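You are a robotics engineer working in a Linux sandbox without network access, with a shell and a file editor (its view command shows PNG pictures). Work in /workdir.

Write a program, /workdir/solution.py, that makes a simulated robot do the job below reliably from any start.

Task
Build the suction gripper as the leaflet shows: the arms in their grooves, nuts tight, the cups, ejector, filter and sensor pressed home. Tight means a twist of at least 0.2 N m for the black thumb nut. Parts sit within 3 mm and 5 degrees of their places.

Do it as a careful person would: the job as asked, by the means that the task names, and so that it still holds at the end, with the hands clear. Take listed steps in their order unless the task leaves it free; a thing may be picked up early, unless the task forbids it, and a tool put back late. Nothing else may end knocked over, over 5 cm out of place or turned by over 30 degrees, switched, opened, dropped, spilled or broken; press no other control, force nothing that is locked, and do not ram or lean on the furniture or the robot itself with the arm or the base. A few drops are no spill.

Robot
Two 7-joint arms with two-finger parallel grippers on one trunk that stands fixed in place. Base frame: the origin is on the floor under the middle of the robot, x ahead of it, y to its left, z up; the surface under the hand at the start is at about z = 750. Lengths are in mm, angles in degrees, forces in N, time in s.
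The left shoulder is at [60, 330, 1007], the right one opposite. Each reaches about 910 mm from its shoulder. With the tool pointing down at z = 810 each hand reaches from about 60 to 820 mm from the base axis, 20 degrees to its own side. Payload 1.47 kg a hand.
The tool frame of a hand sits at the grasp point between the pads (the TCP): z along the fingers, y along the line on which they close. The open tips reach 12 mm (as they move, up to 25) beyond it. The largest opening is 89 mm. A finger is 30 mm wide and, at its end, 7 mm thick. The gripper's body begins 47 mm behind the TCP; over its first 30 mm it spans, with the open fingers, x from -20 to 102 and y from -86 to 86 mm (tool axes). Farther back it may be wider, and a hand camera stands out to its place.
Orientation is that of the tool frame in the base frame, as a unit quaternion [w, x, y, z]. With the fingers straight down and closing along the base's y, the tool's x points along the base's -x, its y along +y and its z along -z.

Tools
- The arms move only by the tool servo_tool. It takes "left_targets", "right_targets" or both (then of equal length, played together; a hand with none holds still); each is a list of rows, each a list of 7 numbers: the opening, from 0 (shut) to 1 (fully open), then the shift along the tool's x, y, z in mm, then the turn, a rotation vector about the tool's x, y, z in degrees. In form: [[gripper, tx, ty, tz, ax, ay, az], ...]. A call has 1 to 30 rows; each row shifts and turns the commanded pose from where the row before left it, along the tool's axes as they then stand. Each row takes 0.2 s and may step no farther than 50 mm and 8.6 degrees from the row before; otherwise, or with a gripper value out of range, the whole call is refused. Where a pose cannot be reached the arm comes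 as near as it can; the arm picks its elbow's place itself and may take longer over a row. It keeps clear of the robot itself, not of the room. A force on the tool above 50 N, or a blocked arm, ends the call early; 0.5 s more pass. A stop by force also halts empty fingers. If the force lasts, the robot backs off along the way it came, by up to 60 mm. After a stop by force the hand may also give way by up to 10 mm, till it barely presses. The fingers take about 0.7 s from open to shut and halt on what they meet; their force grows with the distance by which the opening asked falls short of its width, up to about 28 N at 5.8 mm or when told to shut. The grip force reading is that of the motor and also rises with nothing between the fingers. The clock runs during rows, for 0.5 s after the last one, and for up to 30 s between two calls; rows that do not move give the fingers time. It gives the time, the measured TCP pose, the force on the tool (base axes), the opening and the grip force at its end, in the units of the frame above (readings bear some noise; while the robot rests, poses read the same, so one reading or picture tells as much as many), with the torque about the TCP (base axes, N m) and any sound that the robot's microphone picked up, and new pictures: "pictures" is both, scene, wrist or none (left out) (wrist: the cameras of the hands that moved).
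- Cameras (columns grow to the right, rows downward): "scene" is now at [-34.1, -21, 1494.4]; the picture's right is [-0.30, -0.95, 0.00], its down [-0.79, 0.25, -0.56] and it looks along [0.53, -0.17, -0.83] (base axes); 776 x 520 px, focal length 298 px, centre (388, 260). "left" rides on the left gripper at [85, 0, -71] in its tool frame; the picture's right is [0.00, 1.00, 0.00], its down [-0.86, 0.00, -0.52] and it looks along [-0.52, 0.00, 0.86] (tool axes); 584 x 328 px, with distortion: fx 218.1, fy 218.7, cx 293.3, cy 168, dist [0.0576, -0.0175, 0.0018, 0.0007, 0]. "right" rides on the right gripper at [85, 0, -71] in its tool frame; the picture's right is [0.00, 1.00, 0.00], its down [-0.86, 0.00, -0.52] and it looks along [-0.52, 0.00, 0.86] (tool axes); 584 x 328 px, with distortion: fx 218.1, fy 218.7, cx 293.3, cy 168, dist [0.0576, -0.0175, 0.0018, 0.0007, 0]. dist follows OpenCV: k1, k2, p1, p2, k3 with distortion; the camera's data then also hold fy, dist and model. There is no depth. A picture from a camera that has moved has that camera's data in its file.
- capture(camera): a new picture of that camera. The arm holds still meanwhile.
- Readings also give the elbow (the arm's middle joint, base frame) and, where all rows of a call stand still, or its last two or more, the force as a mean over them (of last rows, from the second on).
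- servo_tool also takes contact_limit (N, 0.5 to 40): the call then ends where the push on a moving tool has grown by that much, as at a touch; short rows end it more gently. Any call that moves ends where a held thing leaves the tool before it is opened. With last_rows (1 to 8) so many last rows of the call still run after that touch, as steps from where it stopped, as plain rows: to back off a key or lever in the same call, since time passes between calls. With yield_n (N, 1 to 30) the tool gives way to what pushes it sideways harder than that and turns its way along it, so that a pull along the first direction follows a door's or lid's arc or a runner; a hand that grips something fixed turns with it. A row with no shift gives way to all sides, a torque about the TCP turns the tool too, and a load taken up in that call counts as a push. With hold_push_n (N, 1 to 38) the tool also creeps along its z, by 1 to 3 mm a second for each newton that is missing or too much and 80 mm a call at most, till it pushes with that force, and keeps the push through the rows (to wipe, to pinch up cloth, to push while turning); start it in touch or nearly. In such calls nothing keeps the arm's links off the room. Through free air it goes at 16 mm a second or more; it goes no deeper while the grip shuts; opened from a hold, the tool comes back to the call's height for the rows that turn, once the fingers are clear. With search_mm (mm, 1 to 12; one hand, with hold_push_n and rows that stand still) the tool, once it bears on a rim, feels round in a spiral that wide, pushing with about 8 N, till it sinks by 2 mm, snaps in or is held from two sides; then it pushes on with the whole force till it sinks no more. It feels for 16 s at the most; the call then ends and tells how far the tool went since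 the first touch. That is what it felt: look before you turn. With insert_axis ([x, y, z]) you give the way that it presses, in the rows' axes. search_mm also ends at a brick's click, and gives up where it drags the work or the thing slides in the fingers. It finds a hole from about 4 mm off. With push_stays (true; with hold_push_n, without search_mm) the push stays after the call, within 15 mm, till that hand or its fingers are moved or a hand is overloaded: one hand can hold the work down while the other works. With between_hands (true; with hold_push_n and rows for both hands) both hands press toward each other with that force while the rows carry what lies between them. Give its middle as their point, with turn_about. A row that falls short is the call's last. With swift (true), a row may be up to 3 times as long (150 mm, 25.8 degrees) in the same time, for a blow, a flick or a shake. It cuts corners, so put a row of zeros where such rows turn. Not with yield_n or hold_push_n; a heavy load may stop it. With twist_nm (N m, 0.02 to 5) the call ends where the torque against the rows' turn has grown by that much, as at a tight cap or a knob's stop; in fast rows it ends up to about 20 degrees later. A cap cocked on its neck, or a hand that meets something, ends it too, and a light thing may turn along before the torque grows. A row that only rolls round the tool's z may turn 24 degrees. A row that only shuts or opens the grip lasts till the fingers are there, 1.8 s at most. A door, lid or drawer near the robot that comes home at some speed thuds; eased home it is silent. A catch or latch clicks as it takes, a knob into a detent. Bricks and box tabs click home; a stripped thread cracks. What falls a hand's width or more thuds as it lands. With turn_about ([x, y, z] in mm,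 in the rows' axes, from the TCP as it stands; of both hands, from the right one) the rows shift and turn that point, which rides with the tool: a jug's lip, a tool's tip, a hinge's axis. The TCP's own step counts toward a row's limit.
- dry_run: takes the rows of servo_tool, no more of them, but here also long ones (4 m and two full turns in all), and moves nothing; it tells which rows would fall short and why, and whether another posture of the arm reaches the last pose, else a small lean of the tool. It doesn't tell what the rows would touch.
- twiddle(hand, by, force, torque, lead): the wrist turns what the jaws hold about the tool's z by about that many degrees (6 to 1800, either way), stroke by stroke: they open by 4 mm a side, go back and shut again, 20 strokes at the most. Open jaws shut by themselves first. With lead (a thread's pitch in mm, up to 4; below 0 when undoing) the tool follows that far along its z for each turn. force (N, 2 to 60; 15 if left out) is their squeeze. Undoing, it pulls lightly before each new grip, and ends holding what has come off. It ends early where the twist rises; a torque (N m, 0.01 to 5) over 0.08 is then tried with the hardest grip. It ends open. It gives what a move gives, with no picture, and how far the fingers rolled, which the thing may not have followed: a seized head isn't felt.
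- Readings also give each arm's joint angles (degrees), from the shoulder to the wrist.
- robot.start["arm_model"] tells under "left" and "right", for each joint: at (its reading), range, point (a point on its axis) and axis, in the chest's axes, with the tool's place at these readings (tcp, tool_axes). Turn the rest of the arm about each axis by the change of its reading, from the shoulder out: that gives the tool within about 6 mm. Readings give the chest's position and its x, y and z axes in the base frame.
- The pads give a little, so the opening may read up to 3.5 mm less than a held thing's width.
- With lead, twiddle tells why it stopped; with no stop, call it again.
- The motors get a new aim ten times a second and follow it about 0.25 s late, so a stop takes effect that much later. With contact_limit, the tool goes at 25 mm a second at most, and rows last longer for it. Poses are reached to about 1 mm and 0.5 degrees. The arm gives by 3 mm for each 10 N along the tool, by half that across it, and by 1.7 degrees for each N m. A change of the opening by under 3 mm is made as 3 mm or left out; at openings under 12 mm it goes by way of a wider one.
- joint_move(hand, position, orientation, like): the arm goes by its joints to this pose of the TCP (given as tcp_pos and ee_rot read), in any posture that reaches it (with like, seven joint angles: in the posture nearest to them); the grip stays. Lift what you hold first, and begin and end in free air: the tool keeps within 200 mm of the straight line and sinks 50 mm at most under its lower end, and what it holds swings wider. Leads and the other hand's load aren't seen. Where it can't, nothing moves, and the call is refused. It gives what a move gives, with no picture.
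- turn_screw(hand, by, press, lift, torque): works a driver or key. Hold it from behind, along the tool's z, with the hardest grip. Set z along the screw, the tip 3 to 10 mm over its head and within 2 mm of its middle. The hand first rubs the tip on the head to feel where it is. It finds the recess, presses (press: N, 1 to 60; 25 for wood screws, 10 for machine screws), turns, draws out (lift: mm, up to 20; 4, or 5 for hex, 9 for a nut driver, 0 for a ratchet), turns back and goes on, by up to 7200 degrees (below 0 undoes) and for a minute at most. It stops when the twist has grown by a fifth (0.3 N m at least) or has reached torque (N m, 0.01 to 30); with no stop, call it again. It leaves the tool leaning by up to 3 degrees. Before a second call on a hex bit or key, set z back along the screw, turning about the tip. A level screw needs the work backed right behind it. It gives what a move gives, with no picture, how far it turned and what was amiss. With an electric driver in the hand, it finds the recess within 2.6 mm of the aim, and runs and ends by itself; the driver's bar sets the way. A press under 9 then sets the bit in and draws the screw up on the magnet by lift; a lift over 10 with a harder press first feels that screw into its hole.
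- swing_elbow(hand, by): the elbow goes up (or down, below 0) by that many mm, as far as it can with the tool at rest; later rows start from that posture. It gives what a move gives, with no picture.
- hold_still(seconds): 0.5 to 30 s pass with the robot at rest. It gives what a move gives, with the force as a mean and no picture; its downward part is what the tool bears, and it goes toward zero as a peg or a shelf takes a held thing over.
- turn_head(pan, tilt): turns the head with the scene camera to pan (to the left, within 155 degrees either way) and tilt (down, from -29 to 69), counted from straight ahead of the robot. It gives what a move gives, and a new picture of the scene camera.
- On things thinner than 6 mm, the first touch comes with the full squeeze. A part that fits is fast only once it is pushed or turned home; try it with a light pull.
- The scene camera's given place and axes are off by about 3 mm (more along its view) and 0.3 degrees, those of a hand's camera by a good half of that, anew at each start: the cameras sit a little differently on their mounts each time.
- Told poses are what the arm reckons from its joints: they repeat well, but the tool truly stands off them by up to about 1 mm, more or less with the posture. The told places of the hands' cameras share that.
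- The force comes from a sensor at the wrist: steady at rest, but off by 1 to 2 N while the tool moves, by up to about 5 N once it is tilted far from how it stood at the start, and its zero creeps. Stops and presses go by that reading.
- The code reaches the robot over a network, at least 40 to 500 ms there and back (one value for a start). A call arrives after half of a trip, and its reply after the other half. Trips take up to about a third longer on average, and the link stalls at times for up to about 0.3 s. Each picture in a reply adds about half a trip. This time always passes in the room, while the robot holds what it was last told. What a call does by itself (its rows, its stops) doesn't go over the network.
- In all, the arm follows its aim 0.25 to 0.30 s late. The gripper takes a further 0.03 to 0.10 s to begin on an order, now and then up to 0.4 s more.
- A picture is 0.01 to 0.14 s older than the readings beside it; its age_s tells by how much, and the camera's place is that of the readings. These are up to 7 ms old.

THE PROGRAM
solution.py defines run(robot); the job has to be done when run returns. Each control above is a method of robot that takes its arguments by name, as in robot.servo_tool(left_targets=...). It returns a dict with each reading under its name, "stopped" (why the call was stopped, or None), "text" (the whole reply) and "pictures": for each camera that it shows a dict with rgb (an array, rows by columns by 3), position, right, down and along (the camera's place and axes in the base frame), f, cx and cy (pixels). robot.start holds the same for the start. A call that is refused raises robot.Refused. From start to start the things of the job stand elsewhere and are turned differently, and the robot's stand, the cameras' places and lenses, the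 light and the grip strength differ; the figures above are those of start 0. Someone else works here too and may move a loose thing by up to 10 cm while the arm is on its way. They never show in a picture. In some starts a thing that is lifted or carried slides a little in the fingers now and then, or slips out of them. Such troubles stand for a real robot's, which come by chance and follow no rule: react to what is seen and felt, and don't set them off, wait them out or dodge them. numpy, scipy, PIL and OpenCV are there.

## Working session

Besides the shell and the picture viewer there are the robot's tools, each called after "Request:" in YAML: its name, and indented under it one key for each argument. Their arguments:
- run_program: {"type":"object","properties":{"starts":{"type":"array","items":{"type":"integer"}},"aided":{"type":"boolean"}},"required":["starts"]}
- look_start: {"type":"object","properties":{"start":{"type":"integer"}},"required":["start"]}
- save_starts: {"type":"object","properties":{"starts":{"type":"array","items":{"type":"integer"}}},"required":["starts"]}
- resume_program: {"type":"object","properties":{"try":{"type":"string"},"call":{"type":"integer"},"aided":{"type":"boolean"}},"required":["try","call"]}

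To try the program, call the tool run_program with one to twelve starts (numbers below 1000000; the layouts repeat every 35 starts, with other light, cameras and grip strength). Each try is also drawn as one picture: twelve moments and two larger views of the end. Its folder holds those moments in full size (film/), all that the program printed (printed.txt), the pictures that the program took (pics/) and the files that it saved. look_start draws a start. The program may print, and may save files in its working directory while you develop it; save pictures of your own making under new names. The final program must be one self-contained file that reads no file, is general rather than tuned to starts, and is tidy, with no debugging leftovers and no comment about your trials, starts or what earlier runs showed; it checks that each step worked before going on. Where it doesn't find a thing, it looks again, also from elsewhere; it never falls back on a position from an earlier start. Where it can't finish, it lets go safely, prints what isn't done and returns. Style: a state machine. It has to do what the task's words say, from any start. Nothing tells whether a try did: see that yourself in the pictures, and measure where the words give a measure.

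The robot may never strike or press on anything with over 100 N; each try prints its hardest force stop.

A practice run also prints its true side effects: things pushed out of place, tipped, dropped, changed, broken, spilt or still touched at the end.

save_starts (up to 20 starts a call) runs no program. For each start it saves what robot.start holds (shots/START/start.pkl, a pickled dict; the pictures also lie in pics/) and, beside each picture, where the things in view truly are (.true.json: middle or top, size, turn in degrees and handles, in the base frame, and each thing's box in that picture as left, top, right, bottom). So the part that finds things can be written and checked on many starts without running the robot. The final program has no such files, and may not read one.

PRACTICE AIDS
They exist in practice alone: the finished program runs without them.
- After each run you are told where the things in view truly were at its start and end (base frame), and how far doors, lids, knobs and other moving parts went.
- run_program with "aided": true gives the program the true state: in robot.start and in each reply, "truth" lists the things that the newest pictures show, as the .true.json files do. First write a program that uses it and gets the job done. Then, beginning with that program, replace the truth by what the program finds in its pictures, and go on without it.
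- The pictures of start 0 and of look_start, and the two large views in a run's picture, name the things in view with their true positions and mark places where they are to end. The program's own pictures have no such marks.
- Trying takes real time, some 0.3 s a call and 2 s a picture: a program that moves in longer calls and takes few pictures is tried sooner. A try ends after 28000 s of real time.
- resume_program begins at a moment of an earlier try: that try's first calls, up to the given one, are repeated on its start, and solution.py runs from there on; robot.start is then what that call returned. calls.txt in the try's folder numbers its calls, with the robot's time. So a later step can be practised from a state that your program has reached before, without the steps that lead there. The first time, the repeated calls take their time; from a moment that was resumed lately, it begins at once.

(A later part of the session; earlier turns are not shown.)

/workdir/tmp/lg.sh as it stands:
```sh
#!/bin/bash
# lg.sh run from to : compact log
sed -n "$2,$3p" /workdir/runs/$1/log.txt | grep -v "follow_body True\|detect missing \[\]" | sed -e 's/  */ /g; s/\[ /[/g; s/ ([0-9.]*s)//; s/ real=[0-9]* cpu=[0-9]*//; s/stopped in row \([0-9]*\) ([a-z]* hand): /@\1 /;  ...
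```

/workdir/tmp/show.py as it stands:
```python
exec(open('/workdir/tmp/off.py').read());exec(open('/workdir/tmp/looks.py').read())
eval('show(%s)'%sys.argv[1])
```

```bash
cd /workdir; tmp/lg.sh 013_start6 472 520; echo ...; tmp/lg.sh 013_start6 612 644; echo ...; tmp/lg.sh 013_start6 708 738;  echo ...; tmp/lg.sh 013_start6 778 807
```

```text
 #270 look 72
 trace blue cup q2.0 est [339.4 -179.6 820.8] tilt 0.5 yaw 169.2 | true err [-0.6 0.4 -0.2] tilt 0 yaw -179.0
 place far cup of the left arm tilt 0 right c12.0 lean 15 alpha 15 roll -0 open 52 at [759.7 -66. 898.1]
 #271 joint r T1.8 p [400.2 -220. 1100.1] F [-0.1 -0.3 0.1] w 20.4 
 #272 joint r T3.5 p [759.8 -66. 933.9] F [0.1 -0.2 0. ] w 20.4 
MOUNT t=457 call=272
 #273 look 73
 follow_arm [0. 0.1 -0.7] 0.4
 trace blue cup q2.1 est [767.5 -57.3 911.3] tilt 0.1 yaw -61.9 | true err [-0.5 0.7 0.3] tilt 0 yaw 19.0
 #274 r n3 d[-0.3 -0.5 -13.2] T1.5 p [759.1 -66.1 921.1] F [0. 0.2 0.2] w 28.4 
 line_up off 0.70
 #275 look 74
 follow_arm [0.1 0.1 -0.6] 0.5
 trace blue cup q2.4 est [766.5 -57.6 899.3] tilt 0.5 yaw -52.0 | true err [-0.5 0.4 0.3] tilt 1 yaw 19.0
 #276 r n2 d[0.7 0.2 -9.3] T1.4 p [760.3 -66.1 912.4] F [0. -0.1 0.3] w 29.6 
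 line_up off 0.78
 #277 look 75
 follow_arm [0.3 0.1 -0.6] 0.6
 trace blue cup q2.6 est [767.4 -58. 890.4] tilt 0.6 yaw -66.7 | true err [-0.6 -0. 0.4] tilt 1 yaw 19.0
 #278 r n1 d[0.1 0.8 -0.8] T1.2 p [760.3 -65. 910.4] F [-0.1 -0.2 0. ] w 29.6 
 line_up off 0.71
 #279 r n5 d[-0. -0. -6.2] T2.4 p [760.6 -65. 905.7] F [2.3 -0.4 2.1] w 29.6 
 #280 r n8 d[-0.7 -0.2 -5.9] T2.2 p [760.8 -66.6 900.7] F [3.2 -0.6 3.1] w 29.6 
 #281 r n8 d[-0.5 0.2 -5.8] T2.3 p [760.6 -66.6 897.1] F [2.9 -0.8 5.3] w 29.6 
 #282 r n8 d[-0.5 0.1 -5.8] T2.2 p [760.5 -66. 895.9] F [1.7 -2.4 8.9] w 29.6 
 #283 r n8 d[-0.5 -1.3 -6.1] T2.2 p [760.7 -66. 893.8] F [0.8 -1.4 13.8] w 29.6 
 #284 r n8 d[-1.1 -0.2 -6.2] T2.2 p [760.8 -66.2 892.7] F [0. -2.2 17.5] w 29.6 
 #285 r n9 d[-1.3 -0.6 -6.4] T2.5 p [760.4 -66.1 892. ] F [1.8 -1.8 21.1] w 29.6 
 #286 r n10 d[3.2 -0.2 18.5] T2.6 p [760.5 -66.4 893.6] F [1.9 -1.2 7.3] w 29.6 
 #287 r n3 d[0.8 -0.3 5. ] T1.2 p [760.3 -66.4 894.8] F [1.8 -1.1 4.4] w 29.6 
 #288 r n2 d[0.3 -0.4 2.1] T1.1 p [760.1 -66.8 895.5] F [2.1 -0.8 3. ] w 29.6 
 #289 r n1 d[0. 0. 0.] T1.8 p [759.8 -66.9 895.1] F [0. -0.1 0.2] w 51.7 
 #290 r n6 d[0. -0. 15.] T1.8 p [759.6 -66.6 909.5] F [0.1 -0.2 0.2] w 51.7 
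 #291 r n8 d[0. -0. 40.] T2.3 p [759.9 -66.9 949.7] F [0.1 -0.1 0.3] w 51.7 
VERIFY t=488 call=291
 #292 look 76
 follow_arm [0.4 0.2 -0.6] 0.7
 trace blue cup q3.0 est [765.9 -57.6 881.5] tilt 5.1 yaw -167.1 | true err [-0.1 0.4 -0.5] tilt 7 yaw 17.0
 misfit far cup of the left arm [-0.1 -0. 4.7] 5.3
CHOOSE t=488 call=292
 pick blue cup [765.9 -57.6 881.5] -> far cup of the left arm stages 1: right c13.8 lean 34 alpha 30 roll -3 open 52 at [757.6 -64.8 900.2]
APPROACH t=488 call=292
 #293 joint r T2.6 p [755.7 -63. 955.1] F [0.1 0.1 0.3] w 51.7 
 #294 look 77
 refresh blue cup True est [764.4 -57.9 883.3] tilt 83.0 yaw 48.0 | true err [-1.6 0.1 1.3] tilt 7 yaw 17.0
...
 #346 joint r T3.4 p [759. -61.2 979.7] F [-0.3 0.2 0. ] w 51.7 
 #347 r n1 d[0. 0. 0.] T1.6 p [758.8 -60.8 979.8] F [-0.1 0.1 0.1] w 0.0 
 #348 look 87
 follow_arm [0.6 0.2 -0.5] -0.0
 #349 joint r T1.3 p [757.6 -61.6 979.8] F [-0.3 -0.1 0. ] w 0.0 
 #350 look 88
 follow_arm [0.2 0.2 -0.4] -0.3
 #351 r n1 d[-0. 0. -0.] T1.1 p [757.7 -61.5 979.7] F [-0.3 -0.1 0. ] w 0.0 
 #352 r n10 d[-0. 0.1 -45. ] T2.6 p [757.3 -61.4 933.7] F [-0.2 0.2 0. ] w 0.0 
 #353 r n7 d[-0. 0. -10.] T2.1 p [758.2 -61.1 923.9] F [0. 0. 0.2] w 0.0 
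 #354 r n10 d[-0. -0. -14.] T2.3 p [758.5 -61.6 917.2] F [0.1 0.1 0.6] w 0.0 @9 TOUCH
 #355 r n8 d[-0.7 -0.3 -6. ] T2.3 p [757.8 -61.6 912.3] F [0.4 0.1 1.9] w 0.0 
 #356 r n8 d[-0.2 -0.4 -5.9] T2.2 p [757.6 -61.9 911.1] F [-1.8 -0.8 7.6] w 0.0 
 #357 r n8 d[-0.7 -0.5 -6.3] T2.2 p [757.8 -61.6 910.1] F [-1.6 -0.4 11.3] w 0.0 
 #358 r n8 d[-0.8 -0.3 -6.2] T2.3 p [758.1 -61.1 909. ] F [-2.2 -1.2 15.7] w 0.0 
 #359 r n9 d[-1. -1.1 -6.4] T2.4 p [757.1 -61.7 908.4] F [-2.8 -0.3 21. ] w 0.0 
 #360 r n9 d[-1. 0.1 -6.4] T2.4 p [756.9 -61.4 907.5] F [-5. -1. 25.9] w 0.0 
 #361 r n9 d[-1.5 -0.2 -6.8] T2.5 p [755.9 -61.3 906.6] F [-6.7 -1.6 31.8] w 0.0 
 #362 r n10 d[-1.5 -0.4 -7. ] T3.1 p [754.9 -60.5 909.6] F [-3. -0.3 6.2] w 0.0 stops so far: 1 | @10 the arm was blocked
 #363 r n3 d[-0.2 0.7 5.1] T1.2 p [754.9 -60.2 911.5] F [-1. -0.3 3.3] w 0.0 stops so far: 1
 #364 r n2 d[0.1 0.1 2.5] T1.0 p [754.7 -60.5 912.6] F [-0.1 0. 0.9] w 0.0 stops so far: 1
 #365 r n6 d[0. -0.2 15. ] T1.9 p [755.4 -60.5 927.6] F [-0.1 0. 0.1] w 0.0 stops so far: 1
 #366 r n8 d[0.1 -0.4 40. ] T2.2 p [756.3 -60.4 967.4] F [0. 0.3 0. ] w 0.0 stops so far: 1
VERIFY t=620 call=366
 #367 look 89
 follow_arm [-0.1 0.1 -0.4] 0.6
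 trace blue cup q1.8 est [766.6 -57.1 877.4] tilt 2.0 yaw -160.5 | true err [-0.4 -0.1 -1.6] tilt 3 yaw -88.0
 misfit far cup of the left arm [-0.5 0.1 0.3] 2.0
PRINT The far cup of the left arm is in place.
CHOOSE t=620 call=367
...
 follow_arm [0.1 0. -0.2] 0.9
 trace blue cup q2.9 est [612.5 -60.4 891.5] tilt 0.6 yaw 117.4 | true err [1.5 -0.4 1.5] tilt 2 yaw -88.0
 #408 l n1 d[-0.3 0.6 -0.8] T1.2 p [608.4 -55.8 911. ] F [-0.1 -0.1 0.2] w 29.6 stops so far: 1
 line_up off 1.43
 #409 look 104
 follow_arm [0.1 0.1 -0.1] 0.9
 trace blue cup q2.6 est [612.5 -59.4 890.3] tilt 0.5 yaw -109.4 | true err [0.5 -1.4 2.3] tilt 2 yaw -88.0
 #410 l n1 d[-0.3 -0.3 0.5] T1.1 p [608.3 -56. 911.3] F [-0.2 -0.2 0. ] w 29.6 stops so far: 1
 line_up off 0.55
 #411 l n5 d[0. -0. -6.3] T1.7 p [607.5 -56.2 906. ] F [0. -0.1 0.1] w 29.6 stops so far: 1
 #412 l n7 d[-0.7 0.5 -5.4] T2.0 p [606.9 -56.4 900.9] F [-0.5 0.3 0.6] w 29.6 stops so far: 1
 #413 l n7 d[-0.6 0.8 -5.5] T2.0 p [606.6 -55.6 898.6] F [-1.7 -0.2 3.9] w 29.6 stops so far: 1
 #414 l n8 d[-1.2 -0.3 -5.6] T2.2 p [606.8 -56.5 896.5] F [-2.9 1.8 9.3] w 29.6 stops so far: 1
 #415 l n8 d[-1.3 1.2 -6. ] T2.3 p [606.2 -56.5 894.7] F [-2.5 -0.2 13.2] w 29.6 stops so far: 1
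 #416 l n8 d[-1.4 -0.1 -5.7] T2.2 p [605.9 -57.2 893.3] F [-3.3 0.8 18.1] w 29.6 stops so far: 1
 #417 l n8 d[-1.4 0.8 -6. ] T2.2 p [605.6 -56.9 890.9] F [-1.9 0.7 21.1] w 29.6 stops so far: 1
 #418 l n10 d[2.5 -2.2 18. ] T2.7 p [606.7 -56. 892.5] F [1.7 -0.3 3.5] w 29.6 heard: snap | stops so far: 1
 #419 l n2 d[1.3 -0. 3.2] T1.0 p [606.7 -56. 893.1] F [1.8 0.3 1.6] w 29.6 stops so far: 1
 #420 l n2 d[1.2 0.6 1.5] T1.0 p [607. -56. 894.] F [1.6 0. 0.3] w 29.6 stops so far: 1
 #421 l n1 d[0. 0. 0.] T1.1 p [606. -55.8 894.2] F [-0.5 0.2 -0.4] w 51.7 stops so far: 1
 #422 l n6 d[-0.4 -0.4 15. ] T1.8 p [606.4 -55.8 909.2] F [-0.1 -0.2 -0.6] w 51.7 stops so far: 1
 #423 l n8 d[-1.1 -1.1 40. ] T2.2 p [604.9 -57.4 949.5] F [-0.6 0. -0.1] w 51.7 stops so far: 1
VERIFY t=716 call=423
 #424 look 105
 follow_arm [0.4 0.2 -0.1] 0.8
 trace blue cup q3.1 est [614.5 -59.2 878.7] tilt 3.6 yaw -26.3 | true err [0.5 -0.2 0.7] tilt 5 yaw -87.0
 misfit near cup of the left arm [0.2 -0.2 1.2] 3.6
PRINT The near cup of the left arm is in place.
...
 #443 r n1 d[0.1 0. -1.4] T1.3 p [761.5 -281.8 910. ] F [0.2 -0.1 -0.3] w 29.2 stops so far: 1
 line_up off 1.42
 #444 look 111
 follow_arm [-0.6 0. -1.6] -0.7
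 trace blue cup q2.9 est [765.9 -282.8 887.9] tilt 1.0 yaw 44.2 | true err [-0.1 0.2 -0.1] tilt 2 yaw -99.0
 #445 r n1 d[0.1 -0. 0. ] T1.1 p [761.4 -281.7 910. ] F [0.1 0. -0.2] w 29.2 stops so far: 1
 line_up off 0.64
 #446 r n6 d[-0. 0. -7.6] T2.4 p [762.6 -281.8 904.1] F [0.9 -0.2 1.5] w 29.2 stops so far: 1 | @6 TOUCH
 #447 r n8 d[-0.9 -0.1 -5.6] T2.2 p [761.6 -281.3 899.3] F [2.7 0.1 1.8] w 29.2 stops so far: 1
 #448 r n7 d[0.1 -0.2 -5.3] T2.0 p [761.6 -281.7 896.7] F [1.1 0. 4.8] w 29.2 stops so far: 1
 #449 r n7 d[-0.3 0. -5.5] T2.0 p [761.6 -281.5 895.2] F [-1.5 0. 9.9] w 29.2 stops so far: 1
 #450 r n8 d[-1.1 0. -6. ] T2.3 p [761.9 -281.6 893.7] F [-1.6 -0.1 13.9] w 29.2 stops so far: 1
 #451 r n8 d[-1.3 -0. -6. ] T2.2 p [761.9 -281.5 892.4] F [-2.7 0.1 18.8] w 29.2 stops so far: 1
 #452 r n9 d[-1.6 0.2 -6.2] T2.4 p [761.7 -281.7 891.6] F [-1.5 -0.2 23. ] w 29.2 stops so far: 1
 #453 r n8 d[-1.2 -0.1 -6. ] T2.3 p [761.7 -281.6 891. ] F [-3. -0.6 28.1] w 29.2 stops so far: 1
 #454 r n9 d[-1.6 -0.4 -6.3] T2.4 p [761.4 -280.9 889.8] F [-0.9 0.5 32.3] w 29.2 stops so far: 1
 #455 r n15 d[5.1 1.4 28.1] T3.6 p [761.7 -281.7 892.3] F [3.6 -0.2 9.1] w 29.2 stops so far: 1
 #456 r n4 d[2.2 0.1 7.5] T1.5 p [761.8 -281.8 894.1] F [0.9 0. 3.6] w 29.2 stops so far: 1
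 #457 r n1 d[0.4 0.2 1.9] T0.8 p [761.8 -281.8 894.5] F [0.9 -0.6 3.1] w 29.2 stops so far: 1
 #458 r n1 d[0. 0. 0.] T1.4 p [761.5 -281.7 893.5] F [0.1 -0.5 -0.2] w 52.4 stops so far: 1
 #459 r n6 d[0. 0.5 15. ] T1.8 p [761.7 -281.7 909.2] F [0. -0.3 -0.1] w 52.4 stops so far: 1
 #460 r n8 d[0. 1.4 40. ] T2.3 p [761.7 -279.7 948.3] F [-0.1 -0.1 -0.2] w 52.4 stops so far: 1
VERIFY t=776 call=460
 #461 look 112
 follow_arm [-0.8 -0.1 -1.5] -0.9
 trace blue cup q3.1 est [764.1 -283.4 881.3] tilt 7.6 yaw 164.2 | true err [-0.9 -0.4 -0.7] tilt 7 yaw -100.0
 misfit far cup of the right arm [0.2 -0.3 6.4] 7.6
CHOOSE t=776 call=461
```

```bash
cd /workdir; ls runs; grep -l "snap" runs/00*/printed.txt
```

```text
002_start1
004_start8
005_start8
006_start0
006_start1
006_start11
006_start23
007_start26
008_start26
008_start61
009_start131
009_start166
009_start201
009_start26
009_start61
009_start96
010_start122
010_start17
010_start52
010_start87
011_start350
011_start361
011_start363
011_start366
011_start373
011_start382
012_start22
012_start26
013_start0
013_start14
013_start26
013_start4
013_start5
013_start6
013_start8
013_start9
runs/008_start61/printed.txt
runs/009_start166/printed.txt
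runs/009_start201/printed.txt
runs/009_start96/printed.txt
```

```bash
cd /workdir; python tmp/show.py "'013_start6',[109,111,112,113],zoom=4,size=32,cols=4"
```

```text
(no output)
```

View /workdir/tmp/o.png

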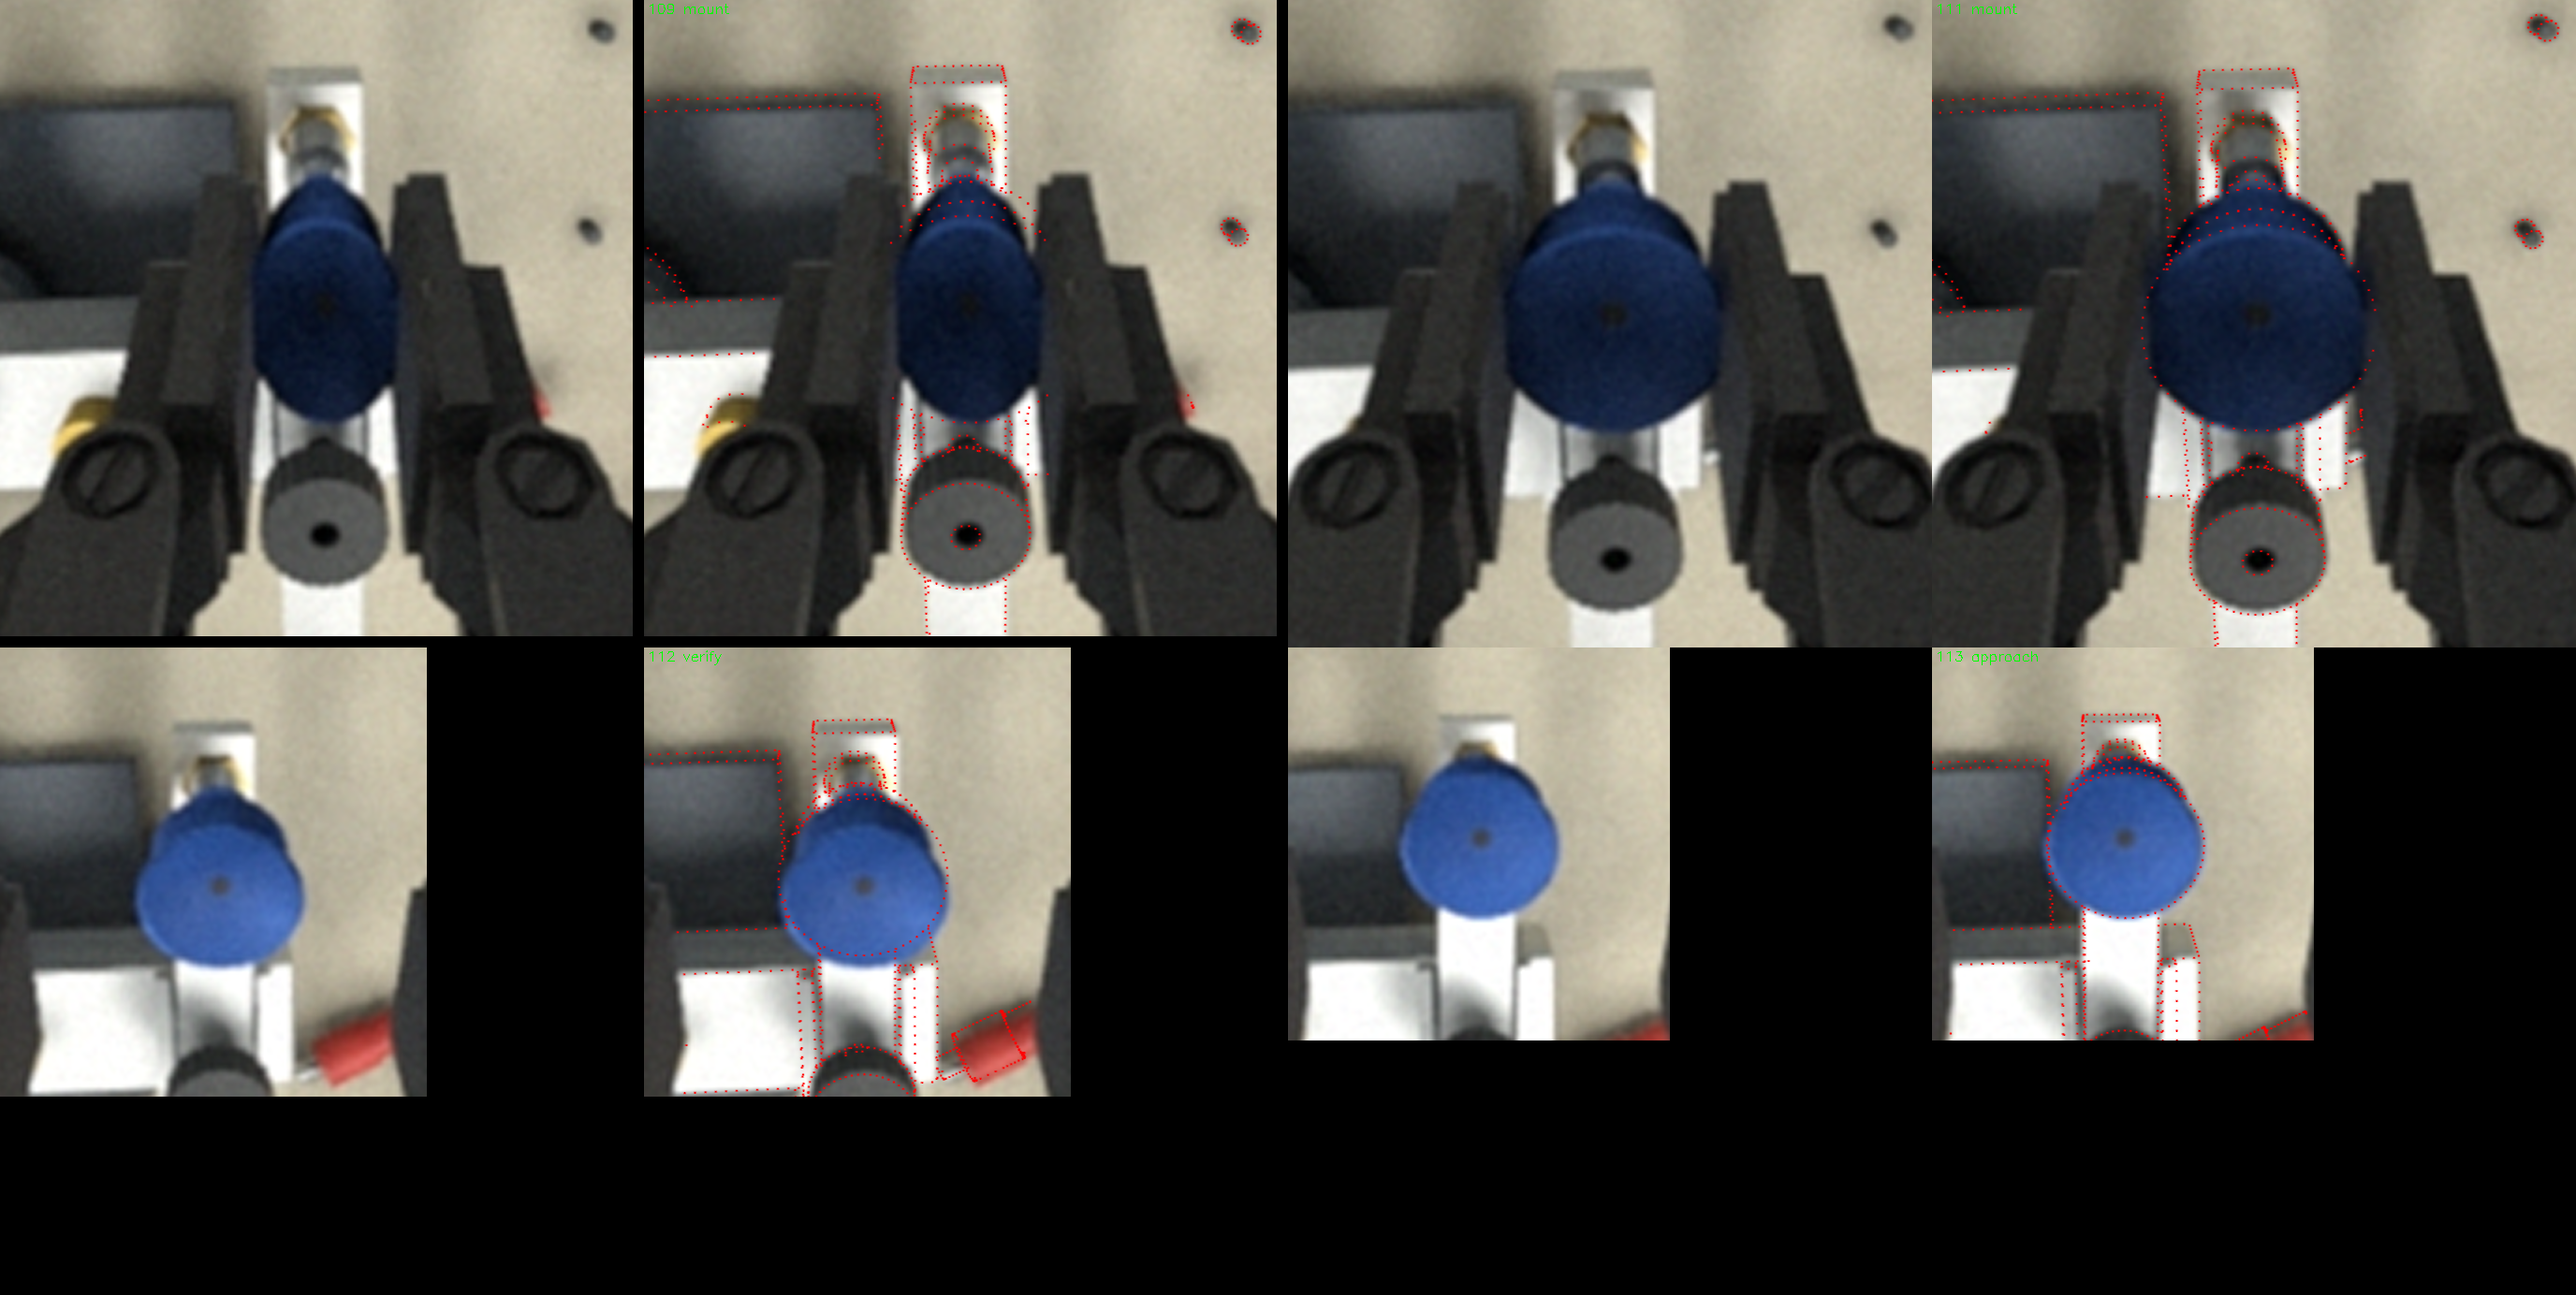

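```bash
cd /workdir; grep -n "PRINT\|pick \|place " runs/013_start4/log.txt | sed -e 's/  */ /g; s/\[ /[/g' | cut -c1-190 | head -44
```

```text
27: pick blue cup [750.3 -77.2 773.9] -> None stages 2: right c13.0 lean 15 alpha 15 roll -1 open 52 at [746.3 -78. 792.4] (0.9s)
33: pick blue cup [750.4 -77.2 773.9] -> None stages 2: right c12.2 lean 15 alpha 15 roll -0 open 52 at [746.5 -78.2 792.4] (0.3s)
44: place None tilt 0 right c10.1 lean 15 alpha 15 roll 0 open 52 at [402. -303.2 784.9] (0.0s)
57: pick sensor [527.7 -245.4 770.4] -> None stages 2: right c24.2 lean 45 alpha 45 roll 0 open 46 at [512.7 -236.5 790.9] (1.6s)
63: pick sensor [528.2 -245.4 770.1] -> None stages 2: right c21.9 lean 45 alpha 45 roll 0 open 46 at [513.3 -236.2 790.6] (0.3s)
74: place socket tilt 0 right c16.5 lean 46 alpha 46 roll -0 open 46 at [545.3 -424.2 796.4] (0.1s)
75:PRINT joint_move was refused: it found no way there; nothing moved.
82: place socket tilt 0 right c16.6 lean 46 alpha 46 roll -0 open 46 at [540.4 -400.3 796.3] (0.1s)
103: pick long arm [655.1 199.7 789.2] -> left arm stages 1: left c11.3 lean 0 alpha 0 roll 0 open 31 at [655. 199.7 801.2] (0.3s)
110: pick long arm [655.4 200. 789. ] -> left arm stages 1: left c8.4 lean 0 alpha 0 roll 0 open 31 at [655.4 200. 801. ] (0.2s)
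121: place left arm tilt 0 left c1.3 lean 0 alpha 0 roll 0 open 42 at [640.9 -8.2 860.7] (0.0s)
141:PRINT the long arm is not in the fingers.
158: pick long arm [629.3 -28.3 792.9] -> left arm stages 2: right c31.8 lean 15 alpha 15 roll 0 open 42 at [551.2 -25.4 818.7] (2.2s)
164: pick long arm [642.2 -56.6 784.8] -> left arm stages 2: none (0.0s)
166: pick long arm [546.3 56.8 783.3] -> left arm stages 1: right c18.1 lean 28 alpha 0 roll 28 open 31 at [544.6 51.4 793.9] (0.3s)
173: pick long arm [547.5 56.7 783.5] -> left arm stages 1: right c13.8 lean 26 alpha 0 roll 26 open 42 at [546. 51.6 794.3] (0.2s)
178:PRINT the fingers met something 6 mm short of the long arm.
183: pick long arm [547.5 56.7 783.5] -> left arm stages 1: left c19.0 lean 26 alpha 0 roll 26 open 42 at [546. 51.6 794.3] (0.3s)
190: pick long arm [547.5 56.7 783.5] -> left arm stages 1: left c15.3 lean 26 alpha 0 roll 26 open 42 at [546. 51.7 794.3] (0.2s)
195:PRINT the fingers met something 9 mm short of the long arm.
200: pick long arm [547.5 56.7 783.5] -> left arm stages 1: left c20.0 lean 26 alpha 0 roll 26 open 42 at [546. 51.7 794.3] (0.3s)
205: pick long arm [547.5 56.3 783.5] -> left arm stages 1: left c20.8 lean 30 alpha 15 roll 26 open 31 at [539.5 52.1 796.1] (0.1s)
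216: place left arm tilt 0 left c5.3 lean 15 alpha 15 roll 0 open 42 at [633.7 -8. 862.1] (0.0s)
224:PRINT the long arm met something over its place.
231: place left arm tilt 0 left c9.8 lean 15 alpha 15 roll 0 open 42 at [633.7 -8. 862.1] (0.0s)
238:PRINT the long arm met something over its place.
245: place left arm tilt 0 left c15.8 lean 15 alpha 15 roll 0 open 42 at [633.7 -8. 862.1] (0.0s)
252:PRINT the long arm met something over its place.
259: place None tilt 0 left c20.4 lean 23 alpha 23 roll 2 open 42 at [316. -140.8 788.9] (1.9s)
262:PRINT the left arm was stopped on its way: stopped (left hand): the held thing left the tool; the commanded pose is now the measured one.
280: pick long arm [642.2 -56.6 784.8] -> left arm stages 0: none (0.1s)
281: pick long arm [318.6 -138.8 774.6] -> left arm stages 1: right c10.9 lean 1 alpha 0 roll -1 open 42 at [318.4 -138.9 783.6] (0.3s)
287: pick long arm [319.2 -137.8 773.5] -> left arm stages 1: right c8.1 lean 0 alpha 0 roll 0 open 42 at [319.2 -137.8 782.5] (0.2s)
298: place left arm tilt 0 right c1.7 lean 1 alpha 1 roll 0 open 42 at [641.2 -8.2 859. ] (0.0s)
305:PRINT the long arm met something over its place.
312: place left arm tilt 0 right c6.1 lean 0 alpha 0 roll 0 open 42 at [639.7 -7.9 858.6] (0.0s)
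319:PRINT the long arm met something over its place.
326: place left arm tilt 0 right c8.8 lean 0 alpha 0 roll 0 open 42 at [641.4 -7.9 858.8] (0.0s)
333:PRINT the long arm met something over its place.
340: place left arm tilt 0 right c12.1 lean 0 alpha 0 roll 0 open 42 at [639.6 -8. 858.8] (0.0s)
347:PRINT the long arm met something over its place.
354: place left arm tilt 0 right c14.8 lean 1 alpha 1 roll 1 open 42 at [641.4 -7.9 858.8] (0.0s)
361:PRINT the long arm met something over its place.
372:PRINT Not done: left arm, right arm, middle arm, left nut, right nut, middle nut, far cup of the left arm, near cup of the left arm, far cup of the right arm, near cup of the right arm, 
```

```bash
cd /workdir; tmp/lg.sh 013_start4 72 86;echo; tmp/lg.sh 013_start4 132 182; echo; tmp/lg.sh 013_start4 191 213; grep -h -B3 "refused" runs/013_start26/log.txt | cut -c1-200; grep -n "joint_move" runs/013_start4/calls.txt | sed -n 20,24p | cut -c1-300
```

```text
 #51 look 14
 trace sensor q2.4 est [529.2 -246.1 824.8] tilt 90.9 yaw 148.4 | true err [2.2 -1.1 0.8] tilt 90 yaw 59.0
 place socket tilt 0 right c16.5 lean 46 alpha 46 roll -0 open 46 at [545.3 -424.2 796.4]
PRINT joint_move was refused: it found no way there; nothing moved.
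RECOVER t=112 call=52
 #53 r n5 d[-0. -0. 15.] T2.7 p [513.4 -236.6 860.6] F [-0.2 0.2 0.1] w 23.5 
 #54 r n9 d[-0. -0. 40.] T2.5 p [513.2 -236.5 899.6] F [-0.2 0. 0. ] w 23.5 
CARRY t=117 call=54
 #55 look 15
 trace sensor q2.4 est [529.3 -246.4 879.3] tilt 91.2 yaw 148.3 | true err [1.3 -1.4 1.3] tilt 90 yaw 59.0
 place socket tilt 0 right c16.6 lean 46 alpha 46 roll -0 open 46 at [540.4 -400.3 796.3]
 #56 joint r T4.1 p [540.4 -400.3 963. ] F [-0.4 0. 0.2] w 23.5 
 #57 joint r T1.3 p [540.5 -400.6 832.2] F [-0.5 0. -0.1] w 23.5 
MOUNT t=123 call=57
 #58 look 16

 trace long arm q1.9 est [640.3 -6.8 886.6] tilt 0.4 yaw -179.9 | true err [0.3 0.2 0.6] tilt 0 yaw -90.0
 #84 l n2 d[-0.3 -1.2 -8.2] T1.6 p [640.2 -9. 890.4] F [-0.2 0.1 -1.4] w 20.0 
 line_up off 1.51
 #85 look 23
 trace long arm q2.0 est [640.1 -8.6 878.1] tilt 0.4 yaw -179.9 | true err [0.1 0.4 0.1] tilt 0 yaw -90.0
 #86 l n1 d[-0.1 0.4 0.3] T1.5 p [640.5 -8.6 890.9] F [-0.6 0. -1.7] w 20.0 
 line_up off 0.86
 #87 l n22 d[0. -0. -31.8] T1.9 p [640.3 -8.8 882.1] F [-0.1 0.2 0.4] w 0.0 @8 the held thing left the tool
PRINT the long arm is not in the fingers.
RECOVER t=168 call=87
 #88 l n1 d[0. 0. 0.] T1.4 p [640. -8.7 882.3] F [-0.1 0.1 0.1] w 42.3 
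 #89 l n6 d[0. -0. 15.] T1.9 p [640.4 -8.6 897.2] F [-0.3 0.2 -0.3] w 42.3 
 #90 l n8 d[0. -0.1 40. ] T2.4 p [640.3 -8.7 937.2] F [-0.3 0.2 -0.1] w 42.3 
SEARCH t=173 call=90
 #91 joint l T2.8 p [299.7 560. 1079.7] F [0.1 0.1 0.2] w 42.3 
 #92 joint r T2.9 p [556.3 34.3 910.6] F [-0.3 0.5 0. ] w 45.5 
 #93 r n1 d[0. 0. 0.] T1.4 p [556.4 34.2 911. ] F [-0.1 0.2 0.3] w 88.7 
 #94 look 24
 #95 joint r T2.8 p [616.3 -64.4 927. ] F [-0.2 0. 0.3] w 88.7 
 #96 look 25
CHOOSE t=183 call=96
 pick long arm [629.3 -28.3 792.9] -> left arm stages 2: right c31.8 lean 15 alpha 15 roll 0 open 42 at [551.2 -25.4 818.7]
APPROACH t=183 call=96
 #97 joint r T6.5 p [551.1 -24.7 873.6] F [-0.2 -0.1 0.2] w 88.7 
 #98 r n1 d[0. 0. 0.] T1.4 p [550.9 -25.6 873.5] F [-0.2 -0.1 0.2] w 42.3 
 #99 look 26
 refresh long arm True est [642.2 -56.6 784.8] tilt 90.0 yaw 3.7 | true err [2.2 -48.6 -62.2] tilt 0 yaw -91.0
 pick long arm [642.2 -56.6 784.8] -> left arm stages 2: none
CHOOSE t=191 call=99
 pick long arm [546.3 56.8 783.3] -> left arm stages 1: right c18.1 lean 28 alpha 0 roll 28 open 31 at [544.6 51.4 793.9]
APPROACH t=191 call=99
 #100 joint r T3.6 p [537.3 26.4 1042.7] F [-0.1 0.1 0.2] w 42.3 
 #101 joint r T1.5 p [537.7 26.3 841.8] F [-0.3 0. 0.1] w 42.3 
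 #102 r n1 d[0. 0. 0.] T1.1 p [537.8 26.5 842.2] F [-0.1 0. 0.2] w 30.4 
 #103 look 27
 refresh long arm True est [547.5 56.7 783.5] tilt 26.3 yaw 164.0 | true err [0.5 -0.3 0.5] tilt 26 yaw -106.0
 pick long arm [547.5 56.7 783.5] -> left arm stages 1: right c13.8 lean 26 alpha 0 roll 26 open 42 at [546. 51.6 794.3]
GRASP t=197 call=103
 #104 r n1 d[1.8 1.4 1. ] T2.9 p [539.2 28.2 844. ] F [-0.2 0. 0.4] w 42.3 
 #105 r n10 d[5.4 19.2 -40.3] T2.8 p [544.7 47.4 803.9] F [-1.9 -0.2 0.7] w 42.3 
 #106 r n7 d[1.2 4.3 -9. ] T1.9 p [544.8 50. 799.6] F [-1.6 -0.3 1. ] w 42.3 @6 TOUCH
PRINT the fingers met something 6 mm short of the long arm.
RECOVER t=205 call=106
 #107 r n5 d[-1.8 -6.4 13.4] T1.8 p [543.6 43.2 812.1] F [-0.2 -0.1 0.4] w 42.3 
 #108 r n9 d[-4.9 -17.1 35.8] T2.6 p [538.1 26. 847.7] F [-0.2 0. 0.5] w 42.3 
CHOOSE t=209 call=108

GRASP t=218 call=112
 #113 l n1 d[0.2 0.7 0.3] T2.4 p [539.7 29. 843.7] F [0.2 0.1 0.3] w 42.3 
 #114 l n9 d[5.3 18.7 -40.6] T2.6 p [545. 48.2 803.1] F [0.2 0. 0.7] w 42.3 
 #115 l n7 d[1.2 4.2 -9. ] T1.3 p [545. 47.6 802.7] F [-0.6 0.3 1.3] w 42.3 @3 TOUCH
PRINT the fingers met something 9 mm short of the long arm.
RECOVER t=224 call=115
 #116 l n6 d[-1.8 -6.3 13.5] T2.0 p [543.1 41.3 816.7] F [0.2 0. 0.4] w 42.3 
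 #117 l n8 d[-4.7 -16.7 36. ] T2.5 p [538.1 24.7 852.3] F [0.2 0.2 0.3] w 42.3 
CHOOSE t=229 call=117
 pick long arm [547.5 56.7 783.5] -> left arm stages 1: left c20.0 lean 26 alpha 0 roll 26 open 42 at [546. 51.7 794.3]
APPROACH t=229 call=117
 #118 joint l T1.3 p [539.3 29.1 843.8] F [0.1 -0.1 0.4] w 42.3 
 #119 look 29
 refresh long arm True est [547.5 56.3 783.5] tilt 26.5 yaw 164.1 | true err [0.5 -0.7 0.5] tilt 26 yaw -106.0
 pick long arm [547.5 56.3 783.5] -> left arm stages 1: left c20.8 lean 30 alpha 15 roll 26 open 31 at [539.5 52.1 796.1]
GRASP t=230 call=119
 #120 l n3 d[-6.5 -0.7 1.9] T2.6 p [532.6 28.8 845.9] F [0.3 -0.1 0.1] w 31.6 
 #121 l n9 d[5.4 19.3 -40.3] T2.5 p [538.3 48.1 804.7] F [0.1 -0.1 0.1] w 31.6 
 #122 l n7 d[1.2 4.3 -8.9] T2.2 p [539.6 51.9 796.4] F [0.1 -0.1 0.2] w 31.6 
 #123 l n1 d[0. 0. 0.] T1.1 p [539.3 51.9 796.1] F [-0.1 -0.1 0.2] w 20.0 
 #124 l n5 d[-1.8 -6.4 13.4] T1.8 p [538.3 44.9 809.6] F [0.2 0.1 -1.7] w 20.0 
 #125 l n8 d[-4.8 -17.2 35.8] T2.4 p [532.8 28.6 845. ] F [-0.6 2.6 -0.3] w 20.3 
CARRY t=243 call=125
      trace filter q-0.9 est [ 534.8 -118.5  842.7] tilt 85.7 yaw -176.8 | true err [13.8  0.5 17.7] tilt 90 yaw 92.0 (0.1s)
      place socket tilt 0 right c16.2 lean 45 alpha 45 roll -0 open 44 at [ 541.3 -376.2  794.4] (0.1s)
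  #356 joint r  T3.1 p [ 455.6 -145.3  974.7] F [ 0.  -0.8  1.4] w 20.3 
PRINT joint_move was refused: it found no way there; nothing moved.
67:67 141.2 s joint_move
68:68 143.5 s joint_move
78:78 159.0 s joint_move
79:79 160.5 s joint_move
90:90 176.1 s joint_move
```

```bash
cd /workdir; python tmp/show.py "'013_start4',[27,26],zoom=2,size=0,cols=2"
```

```text
(no output)
```

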